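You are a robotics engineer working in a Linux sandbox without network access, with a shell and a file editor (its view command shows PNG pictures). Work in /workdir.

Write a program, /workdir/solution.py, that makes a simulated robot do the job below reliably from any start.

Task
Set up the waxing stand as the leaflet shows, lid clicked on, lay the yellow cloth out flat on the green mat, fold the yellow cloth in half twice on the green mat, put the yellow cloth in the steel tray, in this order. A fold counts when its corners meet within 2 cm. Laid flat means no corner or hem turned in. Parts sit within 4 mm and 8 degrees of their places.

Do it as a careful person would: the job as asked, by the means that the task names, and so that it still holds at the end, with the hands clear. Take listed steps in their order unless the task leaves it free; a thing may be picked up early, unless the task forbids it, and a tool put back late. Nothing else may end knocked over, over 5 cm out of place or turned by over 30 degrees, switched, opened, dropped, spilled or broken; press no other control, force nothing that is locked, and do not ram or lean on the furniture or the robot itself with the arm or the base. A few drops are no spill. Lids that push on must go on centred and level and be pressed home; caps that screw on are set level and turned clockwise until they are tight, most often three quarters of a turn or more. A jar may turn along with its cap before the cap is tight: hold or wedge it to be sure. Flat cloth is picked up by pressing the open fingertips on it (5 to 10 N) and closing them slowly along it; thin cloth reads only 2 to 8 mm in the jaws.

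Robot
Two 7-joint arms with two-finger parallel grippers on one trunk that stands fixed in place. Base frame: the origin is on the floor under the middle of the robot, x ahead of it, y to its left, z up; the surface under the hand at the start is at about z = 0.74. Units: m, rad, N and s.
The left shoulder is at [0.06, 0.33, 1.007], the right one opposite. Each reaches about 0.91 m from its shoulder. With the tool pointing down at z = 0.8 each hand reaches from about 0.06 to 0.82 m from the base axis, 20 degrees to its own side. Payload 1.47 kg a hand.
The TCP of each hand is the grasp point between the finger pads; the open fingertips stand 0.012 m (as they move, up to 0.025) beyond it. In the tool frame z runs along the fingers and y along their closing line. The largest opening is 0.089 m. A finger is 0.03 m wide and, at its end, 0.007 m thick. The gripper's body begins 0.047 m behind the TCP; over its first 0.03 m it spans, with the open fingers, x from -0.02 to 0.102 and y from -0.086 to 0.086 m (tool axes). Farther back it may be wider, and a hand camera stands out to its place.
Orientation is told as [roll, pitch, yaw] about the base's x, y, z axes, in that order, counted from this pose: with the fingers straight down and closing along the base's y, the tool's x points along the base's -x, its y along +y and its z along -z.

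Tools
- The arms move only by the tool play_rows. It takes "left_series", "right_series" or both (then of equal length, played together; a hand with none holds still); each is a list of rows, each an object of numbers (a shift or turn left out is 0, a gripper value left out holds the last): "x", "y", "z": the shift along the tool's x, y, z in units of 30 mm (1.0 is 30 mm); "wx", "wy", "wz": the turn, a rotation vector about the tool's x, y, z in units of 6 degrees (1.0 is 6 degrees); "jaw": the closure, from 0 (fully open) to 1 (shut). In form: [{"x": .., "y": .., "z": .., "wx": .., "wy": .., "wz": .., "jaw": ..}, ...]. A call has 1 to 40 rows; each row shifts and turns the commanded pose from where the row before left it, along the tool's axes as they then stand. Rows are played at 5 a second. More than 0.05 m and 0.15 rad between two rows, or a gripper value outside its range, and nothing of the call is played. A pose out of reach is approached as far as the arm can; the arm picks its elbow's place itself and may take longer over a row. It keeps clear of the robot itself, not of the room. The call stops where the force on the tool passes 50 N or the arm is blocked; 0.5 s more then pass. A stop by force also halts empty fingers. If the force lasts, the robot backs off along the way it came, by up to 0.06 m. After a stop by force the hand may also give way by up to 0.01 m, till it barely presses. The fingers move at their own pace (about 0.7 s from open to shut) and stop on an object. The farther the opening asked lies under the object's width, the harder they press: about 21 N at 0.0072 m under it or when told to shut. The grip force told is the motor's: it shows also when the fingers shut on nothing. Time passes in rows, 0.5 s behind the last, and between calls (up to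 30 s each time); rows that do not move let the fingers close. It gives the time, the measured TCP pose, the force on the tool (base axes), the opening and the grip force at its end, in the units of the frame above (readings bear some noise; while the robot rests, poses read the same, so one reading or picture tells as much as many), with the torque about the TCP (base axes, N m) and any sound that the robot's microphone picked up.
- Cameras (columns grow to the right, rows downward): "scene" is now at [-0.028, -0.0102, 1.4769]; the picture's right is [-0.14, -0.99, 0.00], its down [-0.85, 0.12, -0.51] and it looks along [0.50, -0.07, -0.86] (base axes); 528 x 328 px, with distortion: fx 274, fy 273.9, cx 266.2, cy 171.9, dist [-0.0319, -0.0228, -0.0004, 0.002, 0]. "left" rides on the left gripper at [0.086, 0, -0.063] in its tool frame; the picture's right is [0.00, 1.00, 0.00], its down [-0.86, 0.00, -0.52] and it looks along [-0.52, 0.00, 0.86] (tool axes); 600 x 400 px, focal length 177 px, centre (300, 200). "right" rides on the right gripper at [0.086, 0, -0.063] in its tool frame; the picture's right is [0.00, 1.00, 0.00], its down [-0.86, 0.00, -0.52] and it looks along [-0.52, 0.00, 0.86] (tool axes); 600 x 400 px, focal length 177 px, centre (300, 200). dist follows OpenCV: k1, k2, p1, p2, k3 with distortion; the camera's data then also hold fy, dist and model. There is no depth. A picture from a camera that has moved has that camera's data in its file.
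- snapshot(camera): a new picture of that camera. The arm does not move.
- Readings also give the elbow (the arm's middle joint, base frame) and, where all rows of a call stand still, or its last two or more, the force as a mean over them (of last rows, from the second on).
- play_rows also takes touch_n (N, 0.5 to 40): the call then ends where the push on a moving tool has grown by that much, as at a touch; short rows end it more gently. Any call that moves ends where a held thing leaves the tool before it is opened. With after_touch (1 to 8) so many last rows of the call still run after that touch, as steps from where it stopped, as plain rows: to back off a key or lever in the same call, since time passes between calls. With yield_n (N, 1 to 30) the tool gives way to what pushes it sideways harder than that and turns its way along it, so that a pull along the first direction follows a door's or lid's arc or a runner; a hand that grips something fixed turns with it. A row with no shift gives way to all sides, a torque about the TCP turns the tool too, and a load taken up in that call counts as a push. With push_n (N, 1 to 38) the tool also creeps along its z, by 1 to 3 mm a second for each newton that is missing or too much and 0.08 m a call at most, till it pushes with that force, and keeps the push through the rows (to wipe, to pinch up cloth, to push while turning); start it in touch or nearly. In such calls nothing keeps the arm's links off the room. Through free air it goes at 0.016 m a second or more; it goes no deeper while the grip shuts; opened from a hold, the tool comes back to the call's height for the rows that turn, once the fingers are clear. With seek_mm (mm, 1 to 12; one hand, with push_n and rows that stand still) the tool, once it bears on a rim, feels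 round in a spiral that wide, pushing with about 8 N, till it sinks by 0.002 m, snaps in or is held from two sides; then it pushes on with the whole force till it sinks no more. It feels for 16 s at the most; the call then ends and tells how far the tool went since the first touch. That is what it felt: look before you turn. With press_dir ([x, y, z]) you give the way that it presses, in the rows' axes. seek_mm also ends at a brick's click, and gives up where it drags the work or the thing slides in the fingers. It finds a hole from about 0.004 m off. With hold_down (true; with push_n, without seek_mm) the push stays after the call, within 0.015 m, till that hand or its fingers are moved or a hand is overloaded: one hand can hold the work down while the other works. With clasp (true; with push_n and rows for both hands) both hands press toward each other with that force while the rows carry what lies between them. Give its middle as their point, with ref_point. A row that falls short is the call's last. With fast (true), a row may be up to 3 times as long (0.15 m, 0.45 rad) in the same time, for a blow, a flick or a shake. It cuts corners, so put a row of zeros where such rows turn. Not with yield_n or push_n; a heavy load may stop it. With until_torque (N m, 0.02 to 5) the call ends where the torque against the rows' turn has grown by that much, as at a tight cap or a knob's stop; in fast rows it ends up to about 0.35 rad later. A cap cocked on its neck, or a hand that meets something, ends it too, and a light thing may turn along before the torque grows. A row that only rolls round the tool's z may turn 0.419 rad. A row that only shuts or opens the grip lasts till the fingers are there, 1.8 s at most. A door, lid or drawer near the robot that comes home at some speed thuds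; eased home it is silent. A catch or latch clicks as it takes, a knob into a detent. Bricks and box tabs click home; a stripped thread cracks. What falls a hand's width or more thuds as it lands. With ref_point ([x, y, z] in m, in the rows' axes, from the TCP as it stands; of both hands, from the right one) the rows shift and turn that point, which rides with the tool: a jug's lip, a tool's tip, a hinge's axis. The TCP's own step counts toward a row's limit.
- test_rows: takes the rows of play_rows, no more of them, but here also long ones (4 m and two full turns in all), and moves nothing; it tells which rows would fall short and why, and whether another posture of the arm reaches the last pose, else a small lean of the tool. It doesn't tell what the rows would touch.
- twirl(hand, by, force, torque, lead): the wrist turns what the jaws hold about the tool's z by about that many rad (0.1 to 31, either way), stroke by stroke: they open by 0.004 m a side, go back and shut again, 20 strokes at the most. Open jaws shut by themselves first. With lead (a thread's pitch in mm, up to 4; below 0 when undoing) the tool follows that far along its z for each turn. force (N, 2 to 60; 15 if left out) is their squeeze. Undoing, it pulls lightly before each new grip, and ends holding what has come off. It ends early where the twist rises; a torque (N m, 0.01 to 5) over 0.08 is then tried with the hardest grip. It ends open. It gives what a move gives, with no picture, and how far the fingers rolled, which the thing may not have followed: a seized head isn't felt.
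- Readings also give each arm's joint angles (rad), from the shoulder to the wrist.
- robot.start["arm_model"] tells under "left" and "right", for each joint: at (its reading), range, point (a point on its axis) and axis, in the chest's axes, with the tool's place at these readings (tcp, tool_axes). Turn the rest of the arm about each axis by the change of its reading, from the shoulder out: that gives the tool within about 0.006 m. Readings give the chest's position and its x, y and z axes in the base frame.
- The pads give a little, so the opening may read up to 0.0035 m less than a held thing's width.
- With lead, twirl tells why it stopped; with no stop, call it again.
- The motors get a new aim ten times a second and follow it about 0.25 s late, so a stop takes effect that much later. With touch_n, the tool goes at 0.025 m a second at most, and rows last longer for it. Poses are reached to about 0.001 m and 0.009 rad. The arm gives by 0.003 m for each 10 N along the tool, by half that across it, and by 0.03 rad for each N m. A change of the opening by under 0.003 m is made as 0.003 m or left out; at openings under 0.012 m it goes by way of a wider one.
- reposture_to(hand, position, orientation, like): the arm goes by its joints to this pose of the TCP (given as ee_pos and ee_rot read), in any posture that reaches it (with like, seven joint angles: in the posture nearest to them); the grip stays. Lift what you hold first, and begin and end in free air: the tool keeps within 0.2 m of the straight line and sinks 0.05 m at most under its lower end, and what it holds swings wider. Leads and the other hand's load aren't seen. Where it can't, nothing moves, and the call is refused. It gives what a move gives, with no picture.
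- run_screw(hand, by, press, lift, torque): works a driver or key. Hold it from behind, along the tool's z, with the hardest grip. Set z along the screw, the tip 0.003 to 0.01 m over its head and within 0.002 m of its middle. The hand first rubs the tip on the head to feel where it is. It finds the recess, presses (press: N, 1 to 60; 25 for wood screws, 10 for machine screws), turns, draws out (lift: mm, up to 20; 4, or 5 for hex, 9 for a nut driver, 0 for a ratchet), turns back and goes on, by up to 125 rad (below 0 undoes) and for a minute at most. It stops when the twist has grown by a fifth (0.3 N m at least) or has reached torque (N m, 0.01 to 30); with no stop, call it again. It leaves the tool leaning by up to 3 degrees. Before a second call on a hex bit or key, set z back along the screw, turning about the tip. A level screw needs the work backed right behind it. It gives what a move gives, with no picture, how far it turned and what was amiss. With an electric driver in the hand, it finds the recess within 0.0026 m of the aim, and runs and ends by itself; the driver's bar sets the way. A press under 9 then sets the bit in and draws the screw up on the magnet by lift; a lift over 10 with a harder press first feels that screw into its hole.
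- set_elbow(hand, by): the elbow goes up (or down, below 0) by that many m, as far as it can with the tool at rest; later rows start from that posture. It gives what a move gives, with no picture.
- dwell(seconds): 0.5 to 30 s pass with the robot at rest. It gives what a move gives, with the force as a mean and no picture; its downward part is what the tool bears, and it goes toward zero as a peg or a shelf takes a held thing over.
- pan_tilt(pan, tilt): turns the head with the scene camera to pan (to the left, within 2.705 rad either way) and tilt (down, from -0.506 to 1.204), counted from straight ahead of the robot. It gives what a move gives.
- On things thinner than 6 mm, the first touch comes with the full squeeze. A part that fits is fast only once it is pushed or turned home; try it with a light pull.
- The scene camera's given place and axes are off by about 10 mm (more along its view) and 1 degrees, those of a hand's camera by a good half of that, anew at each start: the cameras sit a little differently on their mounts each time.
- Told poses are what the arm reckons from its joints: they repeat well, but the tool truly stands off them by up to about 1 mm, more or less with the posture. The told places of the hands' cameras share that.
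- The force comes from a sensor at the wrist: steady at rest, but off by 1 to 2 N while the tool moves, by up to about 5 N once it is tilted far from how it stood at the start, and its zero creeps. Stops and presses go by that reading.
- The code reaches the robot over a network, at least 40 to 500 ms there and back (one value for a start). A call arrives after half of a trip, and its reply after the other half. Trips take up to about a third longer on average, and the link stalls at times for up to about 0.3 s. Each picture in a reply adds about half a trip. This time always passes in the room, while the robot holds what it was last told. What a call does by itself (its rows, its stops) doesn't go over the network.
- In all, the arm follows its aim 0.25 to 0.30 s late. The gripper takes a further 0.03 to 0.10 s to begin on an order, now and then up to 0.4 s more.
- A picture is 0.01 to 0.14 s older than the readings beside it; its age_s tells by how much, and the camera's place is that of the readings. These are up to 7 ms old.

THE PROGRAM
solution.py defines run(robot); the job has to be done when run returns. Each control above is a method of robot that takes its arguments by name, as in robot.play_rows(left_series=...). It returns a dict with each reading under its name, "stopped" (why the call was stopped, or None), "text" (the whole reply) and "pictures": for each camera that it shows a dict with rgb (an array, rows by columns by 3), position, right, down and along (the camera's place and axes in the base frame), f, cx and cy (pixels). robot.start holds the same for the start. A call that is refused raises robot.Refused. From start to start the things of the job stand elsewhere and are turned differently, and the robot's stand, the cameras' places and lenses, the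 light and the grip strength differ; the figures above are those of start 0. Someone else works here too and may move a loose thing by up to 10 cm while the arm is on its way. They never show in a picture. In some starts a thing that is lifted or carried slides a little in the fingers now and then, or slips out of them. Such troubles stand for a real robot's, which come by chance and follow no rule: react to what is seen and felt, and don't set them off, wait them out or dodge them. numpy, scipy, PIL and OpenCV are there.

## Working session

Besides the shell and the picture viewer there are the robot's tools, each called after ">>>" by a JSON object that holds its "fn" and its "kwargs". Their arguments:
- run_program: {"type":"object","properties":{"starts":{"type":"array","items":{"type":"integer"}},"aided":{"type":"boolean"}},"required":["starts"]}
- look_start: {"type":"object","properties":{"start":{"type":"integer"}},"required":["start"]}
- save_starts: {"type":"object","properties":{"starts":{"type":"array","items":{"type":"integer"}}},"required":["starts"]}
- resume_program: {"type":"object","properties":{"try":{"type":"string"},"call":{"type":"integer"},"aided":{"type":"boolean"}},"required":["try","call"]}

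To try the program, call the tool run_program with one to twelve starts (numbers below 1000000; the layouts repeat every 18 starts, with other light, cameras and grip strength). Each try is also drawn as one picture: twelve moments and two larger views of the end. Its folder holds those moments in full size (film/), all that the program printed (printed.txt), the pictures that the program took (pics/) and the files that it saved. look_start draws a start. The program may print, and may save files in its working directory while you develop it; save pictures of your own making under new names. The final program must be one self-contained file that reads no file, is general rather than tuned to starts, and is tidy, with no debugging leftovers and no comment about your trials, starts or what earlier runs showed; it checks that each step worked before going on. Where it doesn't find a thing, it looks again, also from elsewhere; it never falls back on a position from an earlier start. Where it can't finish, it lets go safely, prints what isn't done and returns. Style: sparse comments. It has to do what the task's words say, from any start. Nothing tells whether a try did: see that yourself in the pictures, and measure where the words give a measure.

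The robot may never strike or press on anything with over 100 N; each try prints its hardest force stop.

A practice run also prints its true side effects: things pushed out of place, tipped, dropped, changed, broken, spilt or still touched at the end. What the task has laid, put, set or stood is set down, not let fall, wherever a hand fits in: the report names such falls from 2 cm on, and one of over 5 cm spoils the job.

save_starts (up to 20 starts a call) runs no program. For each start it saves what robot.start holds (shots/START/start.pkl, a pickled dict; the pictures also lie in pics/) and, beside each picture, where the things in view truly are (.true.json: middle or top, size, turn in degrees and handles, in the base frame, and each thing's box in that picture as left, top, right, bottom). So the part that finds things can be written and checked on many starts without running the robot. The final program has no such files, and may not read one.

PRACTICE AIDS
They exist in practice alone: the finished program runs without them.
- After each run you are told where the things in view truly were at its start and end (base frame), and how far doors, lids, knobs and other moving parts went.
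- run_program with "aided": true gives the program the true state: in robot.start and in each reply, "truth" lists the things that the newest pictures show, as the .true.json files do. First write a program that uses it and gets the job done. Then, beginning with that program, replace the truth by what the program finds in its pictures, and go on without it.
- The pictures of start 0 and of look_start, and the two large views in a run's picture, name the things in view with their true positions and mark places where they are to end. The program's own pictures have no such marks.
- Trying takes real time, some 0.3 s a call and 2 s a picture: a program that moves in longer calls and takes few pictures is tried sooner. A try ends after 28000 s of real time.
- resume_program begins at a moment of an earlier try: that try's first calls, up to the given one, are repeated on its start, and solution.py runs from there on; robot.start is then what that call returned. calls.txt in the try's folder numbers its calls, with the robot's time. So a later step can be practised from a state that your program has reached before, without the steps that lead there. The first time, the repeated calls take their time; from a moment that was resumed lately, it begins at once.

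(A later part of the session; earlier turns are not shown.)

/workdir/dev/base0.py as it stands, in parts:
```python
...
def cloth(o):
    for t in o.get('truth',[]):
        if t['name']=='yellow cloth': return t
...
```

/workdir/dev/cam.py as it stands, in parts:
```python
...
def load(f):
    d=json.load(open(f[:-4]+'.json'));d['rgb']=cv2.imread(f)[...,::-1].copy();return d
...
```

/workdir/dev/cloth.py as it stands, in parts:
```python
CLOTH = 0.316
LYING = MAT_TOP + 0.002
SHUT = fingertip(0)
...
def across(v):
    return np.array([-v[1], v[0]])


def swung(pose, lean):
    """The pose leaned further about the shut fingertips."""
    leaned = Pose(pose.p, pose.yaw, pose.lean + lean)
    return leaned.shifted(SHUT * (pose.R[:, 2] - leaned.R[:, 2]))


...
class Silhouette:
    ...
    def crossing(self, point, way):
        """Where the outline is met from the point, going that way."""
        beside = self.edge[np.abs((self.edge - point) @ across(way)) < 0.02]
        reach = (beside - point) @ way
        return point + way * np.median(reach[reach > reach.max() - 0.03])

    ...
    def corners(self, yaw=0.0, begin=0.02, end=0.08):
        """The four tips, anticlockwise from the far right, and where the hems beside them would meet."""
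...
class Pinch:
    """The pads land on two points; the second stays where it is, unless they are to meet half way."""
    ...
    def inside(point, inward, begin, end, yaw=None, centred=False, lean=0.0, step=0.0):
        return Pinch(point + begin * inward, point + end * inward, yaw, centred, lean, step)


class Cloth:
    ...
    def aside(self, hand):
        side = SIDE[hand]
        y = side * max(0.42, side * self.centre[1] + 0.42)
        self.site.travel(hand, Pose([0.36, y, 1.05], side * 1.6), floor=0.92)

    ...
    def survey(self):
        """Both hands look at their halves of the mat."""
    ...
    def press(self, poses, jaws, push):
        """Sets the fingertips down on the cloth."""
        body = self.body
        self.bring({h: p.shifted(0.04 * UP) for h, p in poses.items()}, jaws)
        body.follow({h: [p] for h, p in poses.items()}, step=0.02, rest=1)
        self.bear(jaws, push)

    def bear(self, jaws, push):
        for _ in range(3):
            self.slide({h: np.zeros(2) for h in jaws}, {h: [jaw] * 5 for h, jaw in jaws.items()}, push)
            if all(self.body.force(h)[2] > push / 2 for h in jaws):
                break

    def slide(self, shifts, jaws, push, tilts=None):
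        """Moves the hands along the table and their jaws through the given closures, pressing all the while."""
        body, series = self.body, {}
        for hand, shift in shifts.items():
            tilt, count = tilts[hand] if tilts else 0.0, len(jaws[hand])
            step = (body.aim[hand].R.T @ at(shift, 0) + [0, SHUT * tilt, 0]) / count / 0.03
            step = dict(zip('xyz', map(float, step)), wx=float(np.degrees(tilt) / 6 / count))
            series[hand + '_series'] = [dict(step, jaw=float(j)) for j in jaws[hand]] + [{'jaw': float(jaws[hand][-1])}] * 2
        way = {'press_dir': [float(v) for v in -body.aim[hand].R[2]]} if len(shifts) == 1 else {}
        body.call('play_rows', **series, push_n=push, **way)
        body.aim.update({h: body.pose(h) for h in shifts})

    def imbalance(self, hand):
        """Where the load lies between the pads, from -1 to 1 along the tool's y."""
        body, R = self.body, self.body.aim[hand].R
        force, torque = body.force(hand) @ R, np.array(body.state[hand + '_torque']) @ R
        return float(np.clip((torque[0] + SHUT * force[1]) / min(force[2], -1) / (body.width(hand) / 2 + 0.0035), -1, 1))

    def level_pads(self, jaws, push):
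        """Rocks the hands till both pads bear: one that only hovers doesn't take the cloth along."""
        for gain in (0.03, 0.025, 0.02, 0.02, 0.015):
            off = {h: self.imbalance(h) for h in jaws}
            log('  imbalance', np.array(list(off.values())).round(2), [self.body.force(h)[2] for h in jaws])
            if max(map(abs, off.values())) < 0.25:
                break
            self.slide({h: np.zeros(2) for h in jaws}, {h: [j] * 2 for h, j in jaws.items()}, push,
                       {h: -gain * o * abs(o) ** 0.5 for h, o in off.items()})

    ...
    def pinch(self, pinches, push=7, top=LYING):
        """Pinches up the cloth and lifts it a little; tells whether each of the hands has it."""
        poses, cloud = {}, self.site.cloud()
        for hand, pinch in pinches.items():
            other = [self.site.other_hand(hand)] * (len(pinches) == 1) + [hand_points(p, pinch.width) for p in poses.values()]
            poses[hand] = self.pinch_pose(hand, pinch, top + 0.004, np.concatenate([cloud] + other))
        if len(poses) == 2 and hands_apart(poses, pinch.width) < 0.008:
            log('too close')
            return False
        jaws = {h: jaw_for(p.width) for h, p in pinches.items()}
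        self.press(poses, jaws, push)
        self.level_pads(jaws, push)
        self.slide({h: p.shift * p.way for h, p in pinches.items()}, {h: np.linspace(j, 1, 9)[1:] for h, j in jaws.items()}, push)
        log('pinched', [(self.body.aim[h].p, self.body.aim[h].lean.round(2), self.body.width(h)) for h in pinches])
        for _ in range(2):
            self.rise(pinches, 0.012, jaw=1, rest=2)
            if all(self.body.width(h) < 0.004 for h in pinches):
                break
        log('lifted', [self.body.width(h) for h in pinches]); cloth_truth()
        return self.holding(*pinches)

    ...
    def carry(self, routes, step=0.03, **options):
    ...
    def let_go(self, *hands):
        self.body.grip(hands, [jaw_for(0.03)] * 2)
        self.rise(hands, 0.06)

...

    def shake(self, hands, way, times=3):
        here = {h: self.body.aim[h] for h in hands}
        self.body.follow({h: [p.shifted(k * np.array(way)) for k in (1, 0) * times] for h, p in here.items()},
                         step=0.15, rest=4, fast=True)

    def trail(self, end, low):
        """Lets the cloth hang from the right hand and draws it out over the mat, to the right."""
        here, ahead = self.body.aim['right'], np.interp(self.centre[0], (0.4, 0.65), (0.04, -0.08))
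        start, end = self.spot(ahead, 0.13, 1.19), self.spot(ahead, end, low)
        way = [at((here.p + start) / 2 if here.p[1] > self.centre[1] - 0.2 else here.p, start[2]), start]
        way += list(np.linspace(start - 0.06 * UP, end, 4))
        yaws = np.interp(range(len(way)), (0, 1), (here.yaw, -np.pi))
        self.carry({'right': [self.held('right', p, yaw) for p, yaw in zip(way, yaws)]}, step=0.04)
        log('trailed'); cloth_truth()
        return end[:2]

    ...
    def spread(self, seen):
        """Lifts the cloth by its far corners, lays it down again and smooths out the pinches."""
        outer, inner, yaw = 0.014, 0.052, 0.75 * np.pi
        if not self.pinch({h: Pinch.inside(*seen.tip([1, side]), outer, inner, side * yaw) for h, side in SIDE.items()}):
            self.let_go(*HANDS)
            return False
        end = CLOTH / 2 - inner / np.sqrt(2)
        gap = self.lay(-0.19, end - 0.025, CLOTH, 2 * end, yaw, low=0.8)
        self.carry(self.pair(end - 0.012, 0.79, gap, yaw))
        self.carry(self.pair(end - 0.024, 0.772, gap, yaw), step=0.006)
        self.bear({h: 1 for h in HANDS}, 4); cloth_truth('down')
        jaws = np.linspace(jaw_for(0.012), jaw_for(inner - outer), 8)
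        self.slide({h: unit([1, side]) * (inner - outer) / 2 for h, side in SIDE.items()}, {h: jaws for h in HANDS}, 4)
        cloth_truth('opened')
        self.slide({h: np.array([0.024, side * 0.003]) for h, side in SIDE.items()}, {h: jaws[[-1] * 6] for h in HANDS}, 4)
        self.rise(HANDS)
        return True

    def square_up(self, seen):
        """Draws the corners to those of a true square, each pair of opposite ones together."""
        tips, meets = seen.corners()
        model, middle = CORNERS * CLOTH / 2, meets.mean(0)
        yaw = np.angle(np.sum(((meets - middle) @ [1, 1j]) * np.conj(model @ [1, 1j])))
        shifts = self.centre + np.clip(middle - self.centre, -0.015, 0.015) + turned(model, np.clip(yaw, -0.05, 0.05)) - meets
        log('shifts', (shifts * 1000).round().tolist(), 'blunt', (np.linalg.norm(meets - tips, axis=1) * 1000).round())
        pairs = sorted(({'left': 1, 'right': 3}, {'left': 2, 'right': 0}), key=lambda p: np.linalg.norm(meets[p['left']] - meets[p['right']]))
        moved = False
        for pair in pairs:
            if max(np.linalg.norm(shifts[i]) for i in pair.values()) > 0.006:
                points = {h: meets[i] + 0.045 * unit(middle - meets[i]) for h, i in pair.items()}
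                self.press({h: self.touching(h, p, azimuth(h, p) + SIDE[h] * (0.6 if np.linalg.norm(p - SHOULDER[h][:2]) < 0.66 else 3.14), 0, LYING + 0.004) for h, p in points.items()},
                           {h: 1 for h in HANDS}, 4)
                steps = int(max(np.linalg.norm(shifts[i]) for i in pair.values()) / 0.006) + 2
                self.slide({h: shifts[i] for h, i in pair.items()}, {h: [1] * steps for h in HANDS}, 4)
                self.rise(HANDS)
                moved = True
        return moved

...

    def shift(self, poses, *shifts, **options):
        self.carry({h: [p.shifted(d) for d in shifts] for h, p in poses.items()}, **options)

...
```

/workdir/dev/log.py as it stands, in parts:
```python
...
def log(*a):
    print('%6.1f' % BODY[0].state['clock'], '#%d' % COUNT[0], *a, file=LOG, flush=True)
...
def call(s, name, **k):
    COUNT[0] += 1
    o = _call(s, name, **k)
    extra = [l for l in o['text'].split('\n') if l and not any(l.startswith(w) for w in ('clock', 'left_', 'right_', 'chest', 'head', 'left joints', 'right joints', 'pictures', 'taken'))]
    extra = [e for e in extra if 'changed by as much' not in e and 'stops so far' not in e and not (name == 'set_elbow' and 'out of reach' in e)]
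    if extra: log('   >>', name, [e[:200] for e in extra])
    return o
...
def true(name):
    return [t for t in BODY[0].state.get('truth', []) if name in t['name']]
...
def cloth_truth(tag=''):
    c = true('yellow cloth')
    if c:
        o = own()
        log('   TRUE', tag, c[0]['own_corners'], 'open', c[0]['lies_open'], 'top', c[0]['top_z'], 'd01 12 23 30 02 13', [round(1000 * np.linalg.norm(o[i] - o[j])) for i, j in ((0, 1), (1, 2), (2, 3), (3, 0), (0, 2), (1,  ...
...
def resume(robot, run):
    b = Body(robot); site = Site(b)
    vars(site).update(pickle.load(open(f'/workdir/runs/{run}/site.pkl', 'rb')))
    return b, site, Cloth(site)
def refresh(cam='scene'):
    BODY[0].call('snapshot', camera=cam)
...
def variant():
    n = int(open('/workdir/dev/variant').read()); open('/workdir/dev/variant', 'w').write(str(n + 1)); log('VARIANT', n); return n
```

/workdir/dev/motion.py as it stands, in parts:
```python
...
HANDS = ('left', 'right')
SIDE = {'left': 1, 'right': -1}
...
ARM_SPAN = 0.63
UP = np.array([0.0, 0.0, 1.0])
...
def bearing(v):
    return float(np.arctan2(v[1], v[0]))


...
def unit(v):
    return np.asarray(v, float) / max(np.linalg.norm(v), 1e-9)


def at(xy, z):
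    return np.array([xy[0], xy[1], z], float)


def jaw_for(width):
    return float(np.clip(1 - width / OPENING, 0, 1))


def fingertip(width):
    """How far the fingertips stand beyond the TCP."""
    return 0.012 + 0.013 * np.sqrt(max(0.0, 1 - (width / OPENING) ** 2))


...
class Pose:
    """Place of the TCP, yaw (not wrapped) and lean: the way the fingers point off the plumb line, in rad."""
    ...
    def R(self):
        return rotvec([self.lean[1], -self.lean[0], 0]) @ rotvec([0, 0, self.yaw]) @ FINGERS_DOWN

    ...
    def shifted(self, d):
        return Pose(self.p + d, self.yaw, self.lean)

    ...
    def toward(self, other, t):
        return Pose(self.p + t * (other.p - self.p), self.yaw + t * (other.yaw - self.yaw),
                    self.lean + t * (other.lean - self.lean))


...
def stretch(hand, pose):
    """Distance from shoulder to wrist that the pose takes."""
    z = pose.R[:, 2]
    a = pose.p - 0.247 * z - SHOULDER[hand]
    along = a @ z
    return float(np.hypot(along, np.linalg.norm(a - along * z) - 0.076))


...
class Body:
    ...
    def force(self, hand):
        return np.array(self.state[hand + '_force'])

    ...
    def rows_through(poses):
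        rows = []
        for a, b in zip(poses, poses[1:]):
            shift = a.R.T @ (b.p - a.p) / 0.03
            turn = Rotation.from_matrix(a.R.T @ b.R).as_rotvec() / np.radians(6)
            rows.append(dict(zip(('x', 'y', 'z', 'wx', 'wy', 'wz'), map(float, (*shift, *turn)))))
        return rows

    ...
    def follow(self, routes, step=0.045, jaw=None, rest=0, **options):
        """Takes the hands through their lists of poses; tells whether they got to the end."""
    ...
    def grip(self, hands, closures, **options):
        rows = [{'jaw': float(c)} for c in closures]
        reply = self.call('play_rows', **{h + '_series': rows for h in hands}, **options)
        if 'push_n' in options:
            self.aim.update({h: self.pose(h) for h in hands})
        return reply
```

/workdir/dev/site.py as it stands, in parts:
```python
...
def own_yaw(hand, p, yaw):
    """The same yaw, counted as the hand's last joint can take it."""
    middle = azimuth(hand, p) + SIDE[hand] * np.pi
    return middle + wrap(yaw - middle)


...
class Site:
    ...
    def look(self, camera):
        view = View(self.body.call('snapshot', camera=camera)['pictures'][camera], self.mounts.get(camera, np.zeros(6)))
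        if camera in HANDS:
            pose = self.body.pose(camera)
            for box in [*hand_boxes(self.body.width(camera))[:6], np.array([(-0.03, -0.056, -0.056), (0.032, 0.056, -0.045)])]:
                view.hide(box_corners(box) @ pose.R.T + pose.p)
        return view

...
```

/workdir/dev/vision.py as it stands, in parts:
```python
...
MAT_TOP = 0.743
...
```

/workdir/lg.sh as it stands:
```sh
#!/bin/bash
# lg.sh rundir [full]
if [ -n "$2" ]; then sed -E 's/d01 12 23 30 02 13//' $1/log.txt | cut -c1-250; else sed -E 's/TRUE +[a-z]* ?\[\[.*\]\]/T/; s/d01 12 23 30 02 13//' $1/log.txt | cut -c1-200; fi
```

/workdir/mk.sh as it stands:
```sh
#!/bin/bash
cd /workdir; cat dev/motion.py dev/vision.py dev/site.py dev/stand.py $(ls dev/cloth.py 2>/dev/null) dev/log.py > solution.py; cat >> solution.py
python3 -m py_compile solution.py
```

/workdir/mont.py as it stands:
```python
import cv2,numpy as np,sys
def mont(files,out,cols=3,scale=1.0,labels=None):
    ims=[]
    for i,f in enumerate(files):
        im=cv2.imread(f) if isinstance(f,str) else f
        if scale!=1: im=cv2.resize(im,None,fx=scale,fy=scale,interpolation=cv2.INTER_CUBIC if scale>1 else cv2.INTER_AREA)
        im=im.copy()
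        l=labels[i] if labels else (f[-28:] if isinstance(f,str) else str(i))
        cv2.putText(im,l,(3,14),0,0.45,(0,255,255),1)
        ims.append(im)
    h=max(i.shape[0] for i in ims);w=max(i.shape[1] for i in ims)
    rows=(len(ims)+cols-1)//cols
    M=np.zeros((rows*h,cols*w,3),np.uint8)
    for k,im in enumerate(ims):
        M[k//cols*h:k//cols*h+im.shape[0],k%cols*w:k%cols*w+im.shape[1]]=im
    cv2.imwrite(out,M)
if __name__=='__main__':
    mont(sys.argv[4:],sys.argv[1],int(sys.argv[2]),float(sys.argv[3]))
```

```bash
cd /workdir; for r in 051 052 053; do ./lg.sh runs/${r}_start0 1 | grep -v -e survey -e '#3 ' ; done; python3 mont.py v/a.png 5 0.5 $(for r in 051 052 053; do ls runs/${r}_start0/pics/*right.png | tail -5; done)
```

```text
 261.6 #0 VARIANT 0
 274.6 #7   imbalance [0.01] [np.float64(4.8)]
 277.8 #10    TRUE dragged [[0.403, 0.09, 0.756], [0.409, 0.088, 0.744], [0.408, -0.225, 0.744], [0.407, -0.209, 0.752]] open 0.49 top 0.761  [14, 313, 18, 299, 315, 297]
 283.2 #13   imbalance [-0.28] [np.float64(8.4)]
 284.7 #14   imbalance [-0.27] [np.float64(6.5)]
 286.2 #15   imbalance [-0.32] [np.float64(6.6)]
 287.6 #16   imbalance [0.09] [np.float64(7.8)]
 295.7 #17 pinched [(array([ 0.4071, -0.064 ,  0.7691]), array([ 0.05, -0.  ]), 0.0076)]
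 297.0 #18 lifted [0.0021]
 297.0 #18    TRUE  [[0.39, 0.072, 0.751], [0.401, 0.079, 0.744], [0.397, -0.212, 0.744], [0.397, -0.196, 0.752]] open 0.47 top 0.765  [15, 291, 18, 268, 284, 275]
 308.3 #24   imbalance [-0.55] [np.float64(7.8)]
 309.7 #25   imbalance [0.55] [np.float64(6.6)]
 311.2 #26   imbalance [-0.06] [np.float64(6.9)]
 320.1 #27 pinched [(array([ 0.5432, -0.0645,  0.7695]), array([ 0.01, -0.  ]), 0.008)]
 321.9 #28 lifted [0.0021]
 321.9 #28    TRUE  [[0.4, 0.063, 0.76], [0.403, 0.076, 0.744], [0.41, -0.211, 0.744], [0.414, -0.19, 0.752]] open 0.42 top 0.784  [21, 287, 23, 254, 275, 266]
 327.0 #31    TRUE hang [[0.412, 0.075, 0.781], [0.414, 0.053, 0.767], [0.421, 0.017, 0.765], [0.429, 0.016, 0.782]] open 0.1 top 0.936  [26, 37, 19, 61, 61, 43]
 331.7 #34    TRUE down [[0.415, -0.007, 0.755], [0.416, -0.005, 0.744], [0.421, -0.002, 0.744], [0.423, -0.016, 0.744]] open 0.23 top 0.776  [11, 6, 14, 16, 13, 13]
 345.3 #40    TRUE  [[0.418, -0.015, 0.757], [0.421, -0.006, 0.744], [0.423, -0.004, 0.744], [0.423, -0.017, 0.744]] open 0.25 top 0.77  [16, 3, 13, 14, 18, 11]
 261.6 #0 VARIANT 1
 274.6 #7   imbalance [0.06] [np.float64(5.5)]
 277.8 #10    TRUE dragged [[0.403, 0.09, 0.755], [0.409, 0.088, 0.744], [0.408, -0.225, 0.744], [0.407, -0.209, 0.752]] open 0.49 top 0.761  [13, 313, 18, 299, 315, 297]
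 283.2 #13   imbalance [-0.16] [np.float64(6.9)]
 286.5 #14 pinched [(array([ 0.4067, -0.0645,  0.7688]), array([0.05, 0.01]), 0.0017)]
 287.8 #15 lifted [0.0017]
 287.8 #15    TRUE  [[0.396, 0.08, 0.753], [0.408, 0.089, 0.744], [0.406, -0.221, 0.744], [0.404, -0.206, 0.752]] open 0.49 top 0.761  [17, 310, 17, 286, 301, 295]
 298.4 #21   imbalance [-0.72] [np.float64(6.3)]
 299.9 #22   imbalance [0.44] [np.float64(6.7)]
 301.4 #23   imbalance [0.29] [np.float64(7.1)]
 302.8 #24   imbalance [-0.05] [np.float64(7.3)]
 305.7 #25 pinched [(array([ 0.5427, -0.0645,  0.7693]), array([ 0.01, -0.  ]), 0.0063)]
 307.0 #26 lifted [0.0027]
 307.0 #26    TRUE  [[0.402, 0.077, 0.757], [0.41, 0.089, 0.744], [0.411, -0.221, 0.744], [0.411, -0.205, 0.752]] open 0.49 top 0.767  [19, 310, 18, 282, 298, 294]
 311.9 #29    TRUE hang [[0.409, 0.057, 0.769], [0.471, 0.028, 0.744], [0.462, -0.011, 0.744], [0.416, 0.005, 0.777]] open 0.12 top 0.925  [73, 40, 59, 53, 90, 68]
 316.4 #32    TRUE down [[0.419, 0.004, 0.752], [0.47, 0.032, 0.744], [0.462, -0.011, 0.744], [0.413, 0.0, 0.744]] open 0.26 top 0.773  [59, 44, 50, 11, 46, 65]
 329.1 #38    TRUE  [[0.424, -0.007, 0.763], [0.477, 0.028, 0.744], [0.462, -0.011, 0.744], [0.414, -0.001, 0.744]] open 0.27 top 0.775  [66, 42, 49, 22, 43, 69]
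 261.6 #0 VARIANT 2
 274.6 #7   imbalance [0.17] [np.float64(4.3)]
 277.8 #10    TRUE dragged [[0.403, 0.091, 0.756], [0.409, 0.088, 0.744], [0.408, -0.225, 0.744], [0.406, -0.211, 0.752]] open 0.49 top 0.761  [14, 313, 16, 302, 316, 299]
 285.2 #13   imbalance [-1.] [np.float64(10.3)]
 286.7 #14   imbalance [-0.59] [np.float64(7.6)]
 288.2 #15   imbalance [-0.13] [np.float64(7.0)]
 290.8 #16 pinched [(array([ 0.4385, -0.0502,  0.7688]), array([-0.  ,  0.01]), 0.0021)]
 292.1 #17 lifted [0.0021]
 292.1 #17    TRUE  [[0.402, 0.088, 0.753], [0.409, 0.088, 0.744], [0.408, -0.224, 0.744], [0.406, -0.209, 0.751]] open 0.49 top 0.766  [11, 312, 17, 297, 312, 297]
 302.8 #23   imbalance [-0.35] [np.float64(7.9)]
 304.3 #24   imbalance [0.21] [np.float64(6.3)]
 308.6 #25 pinched [(array([ 0.5422, -0.0653,  0.769 ]), array([ 0., -0.]), 0.0048)]
 309.8 #26 lifted [0.0021]
 309.8 #26    TRUE  [[0.412, 0.086, 0.757], [0.412, 0.089, 0.744], [0.414, -0.223, 0.744], [0.416, -0.207, 0.752]] open 0.48 top 0.765  [13, 312, 18, 293, 309, 296]
 316.2 #30    TRUE hang [[0.372, 0.094, 0.821], [0.481, 0.024, 0.743], [0.491, -0.045, 0.744], [0.402, 0.009, 0.795]] open 0.17 top 0.93  [151, 70, 116, 94, 199, 96]
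 320.9 #33    TRUE down [[0.41, 0.008, 0.747], [0.496, 0.016, 0.782], [0.484, -0.042, 0.744], [0.396, -0.038, 0.744]] open 0.29 top 0.785  [93, 70, 88, 48, 89, 120]
 333.2 #40    TRUE  [[0.42, -0.011, 0.751], [0.503, -0.001, 0.787], [0.484, -0.042, 0.744], [0.396, -0.038, 0.744]] open 0.3 top 0.787  [91, 62, 88, 37, 71, 121]
```

View /workdir/v/a.png

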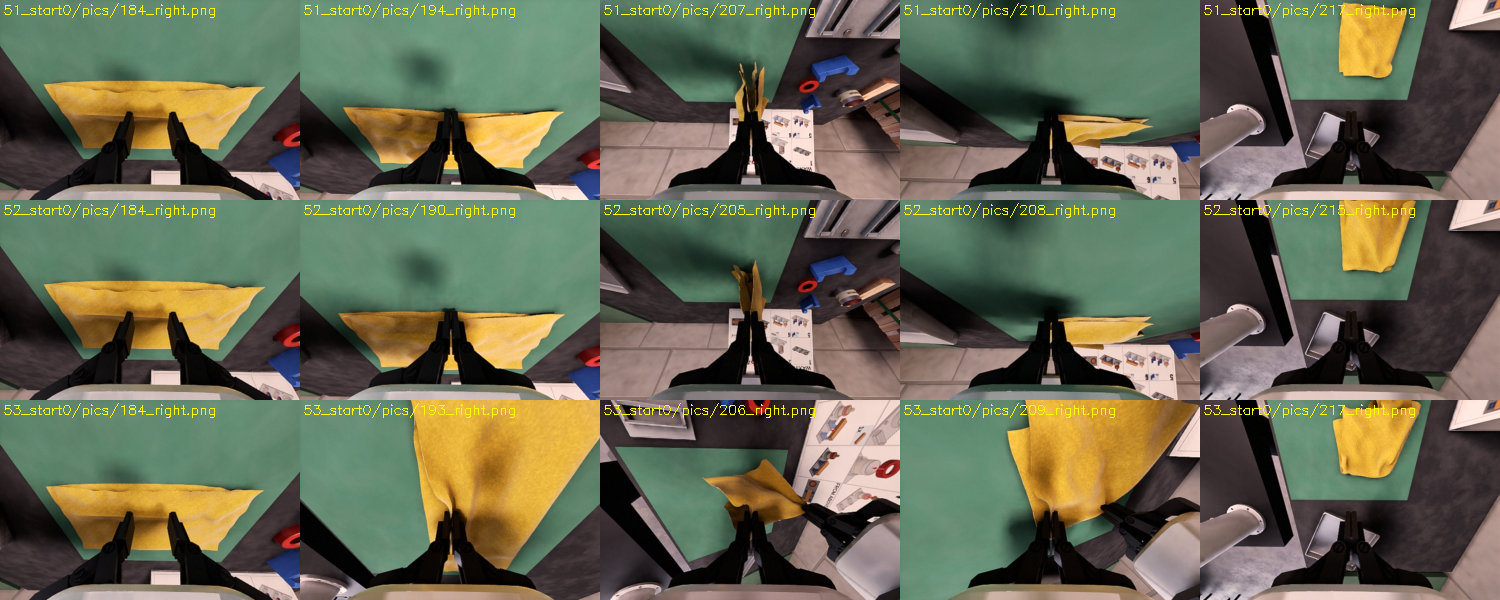

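```bash
cd /workdir; python3 - <<'E'
import json,glob,numpy as np
for s in range(18):
    f=glob.glob(f'shots/{s}/pics/*scene.true.json')
    if not f: continue
    T=json.load(open(f[0])); T=T if isinstance(T,list) else T.get('things',T)
    g=lambda n:[t for t in T if t['name']==n]
    m=g('green mat')[0]; t=g('steel tray')
    mc=np.array(m.get('centre',m.get('top')))[:2]
    print(s,mc.round(3),m['yaw'],'tray',(np.array(t[0]['centre'])[:2].round(3),t[0]['yaw']) if t else None,
      'L %.3f R %.3f'%(np.hypot(mc[0]-0.015-0.06,mc[1]-0.088-0.33),np.hypot(mc[0]-0.015-0.06,mc[1]+0.102+0.33)))
E
python3 crop.py 2>&1 | head -3; cat crop.py | head -20
```

```text
0 [ 0.435 -0.055] -90.0 tray (array([ 0.403, -0.431]), -117.0) L 0.594 R 0.521
1 [0.585 0.045] -90.0 tray (array([ 0.551, -0.322]), -67.0) L 0.632 R 0.698
2 [0.535 0.045] -90.0 tray (array([ 0.56 , -0.314]), -72.0) L 0.592 R 0.663
3 [0.485 0.095] -90.0 tray (array([ 0.454, -0.261]), -84.0) L 0.522 R 0.668
4 [ 0.435 -0.055] -90.0 tray (array([ 0.377, -0.396]), -95.0) L 0.594 R 0.521
5 [0.535 0.045] -90.0 tray (array([ 0.581, -0.278]), -90.0) L 0.592 R 0.663
6 [ 0.435 -0.055] -90.0 tray (array([ 0.471, -0.431]), -104.0) L 0.594 R 0.521
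7 [0.535 0.045] -90.0 tray (array([ 0.565, -0.333]), -93.0) L 0.592 R 0.663
8 [ 0.485 -0.005] -90.0 tray (array([ 0.535, -0.368]), -72.0) L 0.589 R 0.592
9 [ 0.385 -0.105] -90.0 tray (array([ 0.418, -0.461]), -98.0) L 0.608 R 0.451
10 [ 0.535 -0.005] -90.0 tray (array([ 0.466, -0.368]), -91.0) L 0.625 R 0.628
11 [ 0.585 -0.055] -90.0 tray (array([ 0.612, -0.422]), -66.0) L 0.696 R 0.634
12 [ 0.535 -0.055] -90.0 tray (array([ 0.592, -0.426]), -53.0) L 0.660 R 0.595
13 [ 0.385 -0.205] -90.0 tray (array([ 0.385, -0.585]), -110.0) L 0.696 R 0.384
14 [ 0.585 -0.055] -90.0 tray (array([ 0.563, -0.409]), -71.0) L 0.696 R 0.634
15 [ 0.635 -0.005] -90.0 tray None L 0.702 R 0.704
16 [ 0.585 -0.055] -90.0 tray (array([ 0.55 , -0.413]), -103.0) L 0.696 R 0.634
17 [ 0.685 -0.055] -90.0 tray None L 0.772 R 0.717
Traceback (most recent call last):
  File "/workdir/crop.py", line 4, in <module>
    n,cols=int(sys.argv[1]),int(sys.argv[2])
import sys,glob,cv2
from mont import mont
# crop.py N cols [x0 y0 x1 y1 scale]
n,cols=int(sys.argv[1]),int(sys.argv[2])
box=list(map(int,sys.argv[3:7])) if len(sys.argv)>6 else [150,100,450,330]
sc=float(sys.argv[7]) if len(sys.argv)>7 else 1.5
d=sys.argv[8] if len(sys.argv)>8 else sorted(glob.glob('runs/*'))[-1]
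fs=sorted(glob.glob(d+'/pics/*.png'))[-n:]
mont([cv2.imread(f)[box[1]:box[3],box[0]:box[2]] for f in fs],'v/a.png',cols,sc,[f[-14:] for f in fs])
```

```bash
cd /workdir; python3 - <<'E'
s=open('dev/cloth.py').read()
def sub(a,b,new):
    global s
    i=s.index(a); j=s.index(b,i); s=s[:i]+new+s[j:]
sub('    def bear(self','    def imbalance(','''    def bear(self, jaws, push):
        for _ in range(3):
            self.slide({h: self.body.aim[h] for h in jaws}, {h: [jaw] * 5 for h, jaw in jaws.items()}, push)
            if all(self.body.force(h)[2] > push / 2 for h in jaws):
                break

    def slide(self, goals, jaws, push):
        """Moves the hands along the table and their jaws through the given closures, pressing all the while."""
        body, series = self.body, {}
        for hand, goal in goals.items():
            rows = body.rows_through([body.aim[hand].toward(goal, t) for t in np.linspace(0, 1, len(jaws[hand]) + 1)])
            series[hand + '_series'] = [dict(row, jaw=float(j)) for row, j in zip(rows + [{}] * 2, np.pad(jaws[hand], (0, 2), 'edge'))]
        way = {'press_dir': [float(v) for v in -body.aim[hand].R[2]]} if len(goals) == 1 else {}
        body.call('play_rows', **series, push_n=push, **way)
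        body.aim.update({h: body.pose(h) for h in goals})

    def drag(self, shifts, jaws, push):
        self.slide({h: self.body.aim[h].shifted(at(shift, 0)) for h, shift in shifts.items()}, jaws, push)

''')
s=s.replace('''            self.slide({h: np.zeros(2) for h in jaws}, {h: [j] * 2 for h, j in jaws.items()}, push,
                       {h: -gain * o * abs(o) ** 0.5 for h, o in off.items()})''','''            self.slide({h: swung(aim[h], gain * o * abs(o) ** 0.5 * aim[h].R[:2, 1]) for h, o in off.items()},
                       {h: [j] * 2 for h, j in jaws.items()}, push)''')
s=s.replace('''        for gain in (0.03, 0.025, 0.02, 0.02, 0.015):''','''        aim = self.body.aim
        for gain in (0.022, 0.018, 0.018, 0.015, 0.015):''')
sub("        jaws = {h: jaw_for(p.width) for h, p in pinches.items()}\n        self.press(poses","        log('pinched'",'''        self.press(poses, {h: jaw_for(p.width) for h, p in pinches.items()}, push)
        return self.gather(pinches, push)

    def gather(self, pinches, push):
        jaws = {h: jaw_for(p.width) for h, p in pinches.items()}
        self.level_pads(jaws, push)
        self.drag({h: p.shift * p.way for h, p in pinches.items()}, {h: np.linspace(j, 1, 9)[1:] for h, j in jaws.items()}, push)
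''')
s=s.replace("self.slide({h: unit([1, side])","self.drag({h: unit([1, side])").replace("self.slide({h: np.array([0.024","self.drag({h: np.array([0.024").replace("self.slide({h: shifts[i]","self.drag({h: shifts[i]")
sub('    def shake(','    def trail(','')
s=s[:s.index('    def shift(self')]+'''    def shift(self, poses, way, *shifts, **options):
        self.carry({h: [self.leaning(h, p.shifted(d), way) for d in shifts] for h, p in poses.items()}, **options)

    @staticmethod
    def leaning(hand, pose, way):
        for lean in np.arange(0, 0.6, 0.02):
            if stretch(hand, swung(pose, lean * way)) < ARM_SPAN:
                break
        return swung(pose, lean * way)

    def take_both_layers(self, hand, hem, ahead, back=0.026, lean=0.15):
        """The pads' far edges draw the upper hem back, then their near edges come down on the lower one."""
        body, pinch = self.body, Pinch.inside(hem, across(ahead), -0.022, 0.022, centred=True)
        jaws, point = {hand: jaw_for(pinch.width)}, hem + (0.022 - back) * ahead
        pose = Pose(at(point, LYING + 0.006 + fingertip(pinch.width)), own_yaw(hand, hem, bearing(ahead)))
        self.press({hand: swung(pose, -0.08 * ahead)}, jaws, 5)
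        self.level_pads(jaws, 5)
        self.drag({hand: back * ahead}, {hand: [jaws[hand]] * 6}, 5)
        self.site.look(hand)
        self.slide({hand: swung(body.aim[hand], (lean + 0.08) * ahead)}, {hand: [jaws[hand]] * 8}, 6)
        self.site.look(hand); cloth_truth('rocked')
        return self.gather({hand: pinch}, 7)

    def fold_again(self, seen, **options):
        body = self.body
        meets = seen.corners(begin=0.015, end=0.07)[1]
        hem, fold = (meets[2] + meets[3]) / 2, (meets[0] + meets[1]) / 2
        ahead = unit(fold - hem)
        hem, fold, left = seen.crossing(hem, -ahead), seen.crossing(fold, ahead), across(ahead)
        near, far = HANDS if fold[1] < 0 and fold[0] > 0.6 or fold[1] < -0.15 else HANDS[::-1]
        log('fold 2', hem, fold, near)
        self.aside(far)
        held = self.take_both_layers(near, hem, ahead, **options)
        self.site.look(near)
        if held:
            self.carry({near: [swung(body.aim[near], 0.4 * ahead - body.aim[near].lean)]})
        if not (held and self.pinch({far: Pinch.inside(fold - 0.013 * ahead, left, -0.022, 0.022, SIDE[far] * np.pi, True)})):
            self.let_go(*HANDS)
            return False
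        poses, left = {h: body.aim[h] for h in HANDS}, at(left, 0)
        base, end = poses[far].p[2], -0.08
        top = MAT_TOP + SHUT + CLOTH / 2 + 0.012 - base
        self.shift(poses, ahead, top * UP, step=0.02)
        self.shift(poses, ahead, top * UP + (end + 0.19) * left, step=0.02, rest=3); refresh(near); cloth_truth('hang')
        self.shift(poses, ahead, (top - 0.035) * UP + (end + 0.16) * left, (0.776 - base) * UP + end * left, step=0.02); cloth_truth('down')
        body.grip(HANDS, [jaw_for(0.022)])
        body.follow({h: [self.leaning(h, body.aim[h].shifted(-0.04 * left + z * UP), ahead) for z in (0, 0.05)] for h in HANDS}, step=0.012)
        return True
'''
open('dev/cloth.py','w').write(s)
E
echo 0 > dev/variant
cat > dev/run_x.py <<'E'
@guarded
def run(robot):
    b,site,c=resume(robot,'038_start0')
    v=variant()
    seen=c.survey()
    assert c.fold_again(seen,**[dict(back=0.026,lean=0.15),dict(back=0.02,lean=0.22)][v])
    seen=c.survey()
E
./mk.sh < dev/run_x.py
```

```text
(no output)
```

>>> {"fn": "resume_program", "kwargs": {"try": "runs/048_start0", "call": 137, "aided": true}}

```text
start 0: the program ran to its end; ended at 333 s after 36 calls; force stops 0; side effects: none; picture: runs/054_start0/film.png
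truly, at the start (base frame, m): wax pot middle [0.537, 0.386, 0.769], turned -16.0 degrees; felt dauber middle [0.383, 0.382, 0.777], turned -5.0 degrees; billet rest middle [0.43, 0.245, 0.767], turned 23.0 degrees; billet rest middle [0.6, 0.287, 0.767], turned -104.0 degrees; sample billet middle [0.55, 0.465, 0.752], turned 175.0 degrees; pot lid middle [0.51, 0.237, 0.748], turned -161.0 degrees; yellow cloth middle [0.429, -0.445, 0.763], its own corners [[0.423, -0.402, 0.745], [0.339, -0.497, 0.774], [0.42, -0.467, 0.774], [0.565, -0.412, 0.741]], 28% lying open; green mat top [0.435, -0.055, 0.743], turned -90.0 degrees; wax tray top [0.403, -0.431, 0.744], turned -117.0 degrees; steel tray middle [0.403, -0.431, 0.752], turned -117.0 degrees; leaflet middle [0.789, 0.153, 0.873], turned -90.0 degrees
truly, at the end (base frame, m): wax pot middle [0.537, 0.386, 0.769], turned -16.0 degrees; felt dauber middle [0.383, 0.382, 0.777], turned -5.0 degrees; billet rest middle [0.43, 0.245, 0.767], turned 23.0 degrees; billet rest middle [0.6, 0.287, 0.767], turned -104.0 degrees; sample billet middle [0.55, 0.465, 0.752], turned 175.0 degrees; pot lid middle [0.51, 0.237, 0.748], turned -161.0 degrees; yellow cloth middle [0.485, -0.083, 0.749], its own corners [[0.414, -0.006, 0.752], [0.417, -0.003, 0.745], [0.41, -0.003, 0.744], [0.429, -0.008, 0.744]], 26% lying open; green mat top [0.435, -0.055, 0.743], turned -90.0 degrees; wax tray top [0.403, -0.431, 0.744], turned -117.0 degrees; steel tray middle [0.403, -0.431, 0.752], turned -117.0 degrees; leaflet middle [0.789, 0.153, 0.873], turned -90.0 degrees
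```

>>> {"fn": "resume_program", "kwargs": {"try": "runs/048_start0", "call": 137, "aided": true}}

```text
start 0: the program ran to its end; ended at 334 s after 37 calls; force stops 0; side effects: none; picture: runs/055_start0/film.png
truly, at the start (base frame, m): wax pot middle [0.537, 0.386, 0.769], turned -16.0 degrees; felt dauber middle [0.383, 0.382, 0.777], turned -5.0 degrees; billet rest middle [0.43, 0.245, 0.767], turned 23.0 degrees; billet rest middle [0.6, 0.287, 0.767], turned -104.0 degrees; sample billet middle [0.55, 0.465, 0.752], turned 175.0 degrees; pot lid middle [0.51, 0.237, 0.748], turned -161.0 degrees; yellow cloth middle [0.429, -0.445, 0.763], its own corners [[0.423, -0.402, 0.745], [0.339, -0.497, 0.774], [0.42, -0.467, 0.774], [0.565, -0.412, 0.741]], 28% lying open; green mat top [0.435, -0.055, 0.743], turned -90.0 degrees; wax tray top [0.403, -0.431, 0.744], turned -117.0 degrees; steel tray middle [0.403, -0.431, 0.752], turned -117.0 degrees; leaflet middle [0.789, 0.153, 0.873], turned -90.0 degrees
truly, at the end (base frame, m): wax pot middle [0.537, 0.386, 0.769], turned -16.0 degrees; felt dauber middle [0.383, 0.382, 0.777], turned -5.0 degrees; billet rest middle [0.43, 0.245, 0.767], turned 23.0 degrees; billet rest middle [0.6, 0.287, 0.767], turned -104.0 degrees; sample billet middle [0.55, 0.465, 0.752], turned 175.0 degrees; pot lid middle [0.51, 0.237, 0.748], turned -161.0 degrees; yellow cloth middle [0.466, -0.1, 0.749], its own corners [[0.384, -0.05, 0.76], [0.384, -0.05, 0.745], [0.36, -0.057, 0.744], [0.397, -0.019, 0.744]], 27% lying open; green mat top [0.435, -0.055, 0.743], turned -90.0 degrees; wax tray top [0.403, -0.431, 0.744], turned -117.0 degrees; steel tray middle [0.403, -0.431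, 0.752], turned -117.0 degrees; leaflet middle [0.789, 0.153, 0.873], turned -90.0 degrees
```

```bash
cd /workdir; for r in 054 055; do ./lg.sh runs/${r}_start0 1 | grep -v -e survey -e '#3 ' ; done; python3 - <<'E'
import glob,cv2
from mont import mont
ims=[]
for r in ('054','055'):
    ims+=[cv2.imread(f)[40:300,80:520] for f in sorted(glob.glob(f'runs/{r}_start0/pics/*right.png'))[-5:-1]]
mont(ims,'v/a.png',4,0.9,['']*8)
E
```

```text
 261.6 #0 VARIANT 0
 274.6 #7   imbalance [-0.49] [np.float64(4.8)]
 276.1 #8   imbalance [0.32] [np.float64(5.2)]
 277.6 #9   imbalance [0.41] [np.float64(5.0)]
 279.1 #10   imbalance [-0.24] [np.float64(4.1)]
 284.2 #14    TRUE rocked [[0.402, 0.089, 0.753], [0.409, 0.088, 0.744], [0.408, -0.224, 0.744], [0.406, -0.208, 0.752]] open 0.49 top 0.762  [11, 312, 18, 297, 313, 296]
 284.2 #14   imbalance [-0.5] [np.float64(6.4)]
 285.9 #15   imbalance [0.23] [np.float64(6.6)]
 293.3 #16 pinched [(array([ 0.4172, -0.0646,  0.7708]), array([ 0.15, -0.01]), 0.0057)]
 294.6 #17 lifted [0.0027]
 294.6 #17    TRUE  [[0.395, 0.077, 0.751], [0.402, 0.077, 0.744], [0.397, -0.209, 0.744], [0.398, -0.196, 0.752]] open 0.45 top 0.775  [10, 286, 15, 273, 286, 273]
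 305.0 #23   imbalance [-0.08] [np.float64(7.5)]
 308.1 #24 pinched [(array([ 0.5434, -0.0655,  0.7699]), array([ 0.01, -0.01]), 0.0076)]
 309.9 #25 lifted [0.0023]
 309.9 #25    TRUE  [[0.406, 0.072, 0.758], [0.407, 0.075, 0.744], [0.407, -0.207, 0.744], [0.412, -0.194, 0.752]] open 0.43 top 0.784  [14, 282, 16, 266, 279, 269]
 314.8 #28    TRUE hang [[0.412, 0.079, 0.78], [0.411, 0.056, 0.776], [0.406, 0.031, 0.769], [0.426, 0.024, 0.782]] open 0.08 top 0.937  [23, 26, 25, 57, 50, 36]
 319.1 #30    TRUE down [[0.414, -0.001, 0.755], [0.415, -0.002, 0.744], [0.41, -0.003, 0.744], [0.429, -0.008, 0.744]] open 0.23 top 0.776  [11, 5, 20, 20, 12, 15]
 332.2 #36    TRUE  [[0.414, -0.006, 0.752], [0.417, -0.003, 0.745], [0.41, -0.003, 0.744], [0.429, -0.008, 0.744]] open 0.26 top 0.765  [8, 7, 20, 17, 9, 13]
 261.6 #0 VARIANT 1
 274.6 #7   imbalance [-0.19] [np.float64(4.6)]
 279.7 #11    TRUE rocked [[0.403, 0.09, 0.755], [0.409, 0.087, 0.744], [0.408, -0.225, 0.744], [0.406, -0.21, 0.752]] open 0.49 top 0.762  [13, 312, 17, 300, 315, 297]
 279.7 #11   imbalance [0.1] [np.float64(5.6)]
 287.6 #12 pinched [(array([ 0.4158, -0.0648,  0.7718]), array([0.22, 0.01]), 0.0063)]
 288.9 #13 lifted [0.0027]
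 288.9 #13    TRUE  [[0.388, 0.075, 0.751], [0.395, 0.071, 0.744], [0.38, -0.194, 0.744], [0.382, -0.184, 0.753]] open 0.45 top 0.776  [11, 265, 14, 259, 269, 255]
 299.3 #19   imbalance [-0.74] [np.float64(5.8)]
 300.8 #20   imbalance [0.49] [np.float64(7.0)]
 302.3 #21   imbalance [0.02] [np.float64(7.4)]
 306.0 #22 pinched [(array([ 0.5428, -0.0641,  0.7694]), array([0., 0.]), 0.0092)]
 308.5 #24 lifted [0.0088]
 308.5 #24    TRUE  [[0.398, 0.07, 0.757], [0.398, 0.07, 0.744], [0.385, -0.196, 0.744], [0.394, -0.187, 0.753]] open 0.43 top 0.784  [13, 266, 16, 257, 267, 257]
 313.3 #27    TRUE hang [[0.408, 0.071, 0.775], [0.414, 0.054, 0.765], [0.387, 0.016, 0.772], [0.415, 0.008, 0.778]] open 0.1 top 0.931  [21, 47, 30, 63, 59, 48]
 320.4 #31    TRUE down [[0.407, -0.004, 0.758], [0.407, -0.007, 0.745], [0.381, -0.014, 0.744], [0.405, -0.007, 0.744]] open 0.24 top 0.772  [13, 27, 25, 14, 31, 2]
 333.6 #37    TRUE  [[0.384, -0.05, 0.76], [0.384, -0.05, 0.745], [0.36, -0.057, 0.744], [0.397, -0.019, 0.744]] open 0.27 top 0.772  [15, 25, 53, 37, 30, 34]
```

View /workdir/v/a.png

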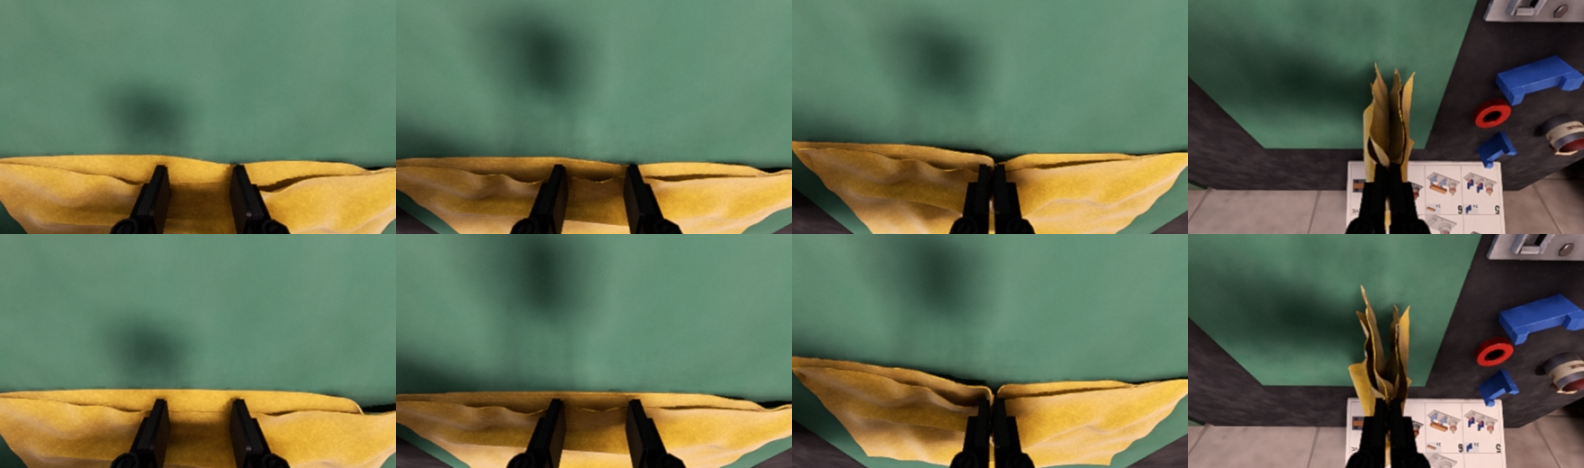

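```bash
cd /workdir; ./lg.sh runs/048_start0 1 | grep -v imbalance | tail -22; python3 mont.py v/a.png 2 1.3 $(ls runs/048_start0/pics/*left.png | tail -2 | head -1) $(ls runs/048_start0/pics/*right.png | tail -2 | head -1)  $(ls runs/048_start0/pics/*left.png | tail -1) $(ls runs/048_start0/pics/*right.png | tail -1)
```

```text
 195.6 #11    TRUE  [[0.23, 0.049, 0.759], [0.509, 0.027, 0.744], [0.486, -0.221, 0.747], [0.305, -0.169, 0.746]] open 0.75 top 0.774  [280, 249, 188, 231, 372, 283]
 201.1 #14 hanging 0.242 room 0.024
 201.1 #14    TRUE  [[0.196, 0.09, 0.818], [0.264, 0.063, 1.057], [0.274, -0.198, 1.07], [0.207, -0.197, 0.807]] open 0.19 top 1.086  [250, 262, 271, 287, 391, 365]
 207.6 #18 laid
 207.6 #18    TRUE  [[0.265, 0.098, 0.748], [0.551, 0.064, 0.758], [0.563, -0.197, 0.77], [0.266, -0.212, 0.75]] open 0.93 top 0.79  [288, 262, 298, 310, 420, 397]
 211.9 #21    TRUE down [[0.274, 0.097, 0.748], [0.558, 0.07, 0.744], [0.555, -0.203, 0.753], [0.277, -0.214, 0.75]] open 0.92 top 0.759  [285, 273, 278, 311, 411, 400]
 214.6 #22    TRUE opened [[0.274, 0.097, 0.748], [0.571, 0.083, 0.744], [0.57, -0.221, 0.743], [0.277, -0.214, 0.75]] open 0.95 top 0.76  [297, 304, 293, 311, 434, 418]
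 220.6 #27 survey 0.99 True
 220.6 #27    TRUE  [[0.284, 0.093, 0.749], [0.589, 0.083, 0.744], [0.591, -0.224, 0.744], [0.286, -0.215, 0.751]] open 0.98 top 0.757  [305, 307, 305, 308, 441, 425]
 220.6 #27 (array([[ 0.589 , -0.2236],
       [ 0.5875,  0.082 ],
       [ 0.2834,  0.0929],
       [ 0.2824, -0.216 ]]), array([[ 0.5936, -0.2236],
       [ 0.5868,  0.0848],
       [ 0.2901,  0.0931],
       [ 0.282 , -0.2178]]))
 244.2 #36 pinched [(array([0.4423, 0.0747, 0.7689]), array([-0., -0.]), 0.0048), (array([ 0.4422, -0.206 ,  0.769 ]), array([-0.,  0.]), 0.0048)]
 245.4 #37 lifted [0.0021, 0.0021]
 245.4 #37    TRUE  [[0.302, 0.095, 0.749], [0.579, 0.087, 0.747], [0.582, -0.223, 0.745], [0.305, -0.218, 0.751]] open 0.9 top 0.766  [277, 310, 277, 313, 424, 410]
 250.9 #39    TRUE hang [[0.337, 0.094, 0.769], [0.357, 0.086, 0.776], [0.361, -0.221, 0.769], [0.33, -0.211, 0.772]] open 0.1 top 0.926  [23, 307, 33, 305, 316, 298]
 261.3 #46 survey 0.514 True
 261.3 #46    TRUE  [[0.403, 0.093, 0.757], [0.409, 0.083, 0.747], [0.408, -0.225, 0.744], [0.405, -0.217, 0.752]] open 0.49 top 0.761  [15, 308, 12, 310, 318, 300]
```

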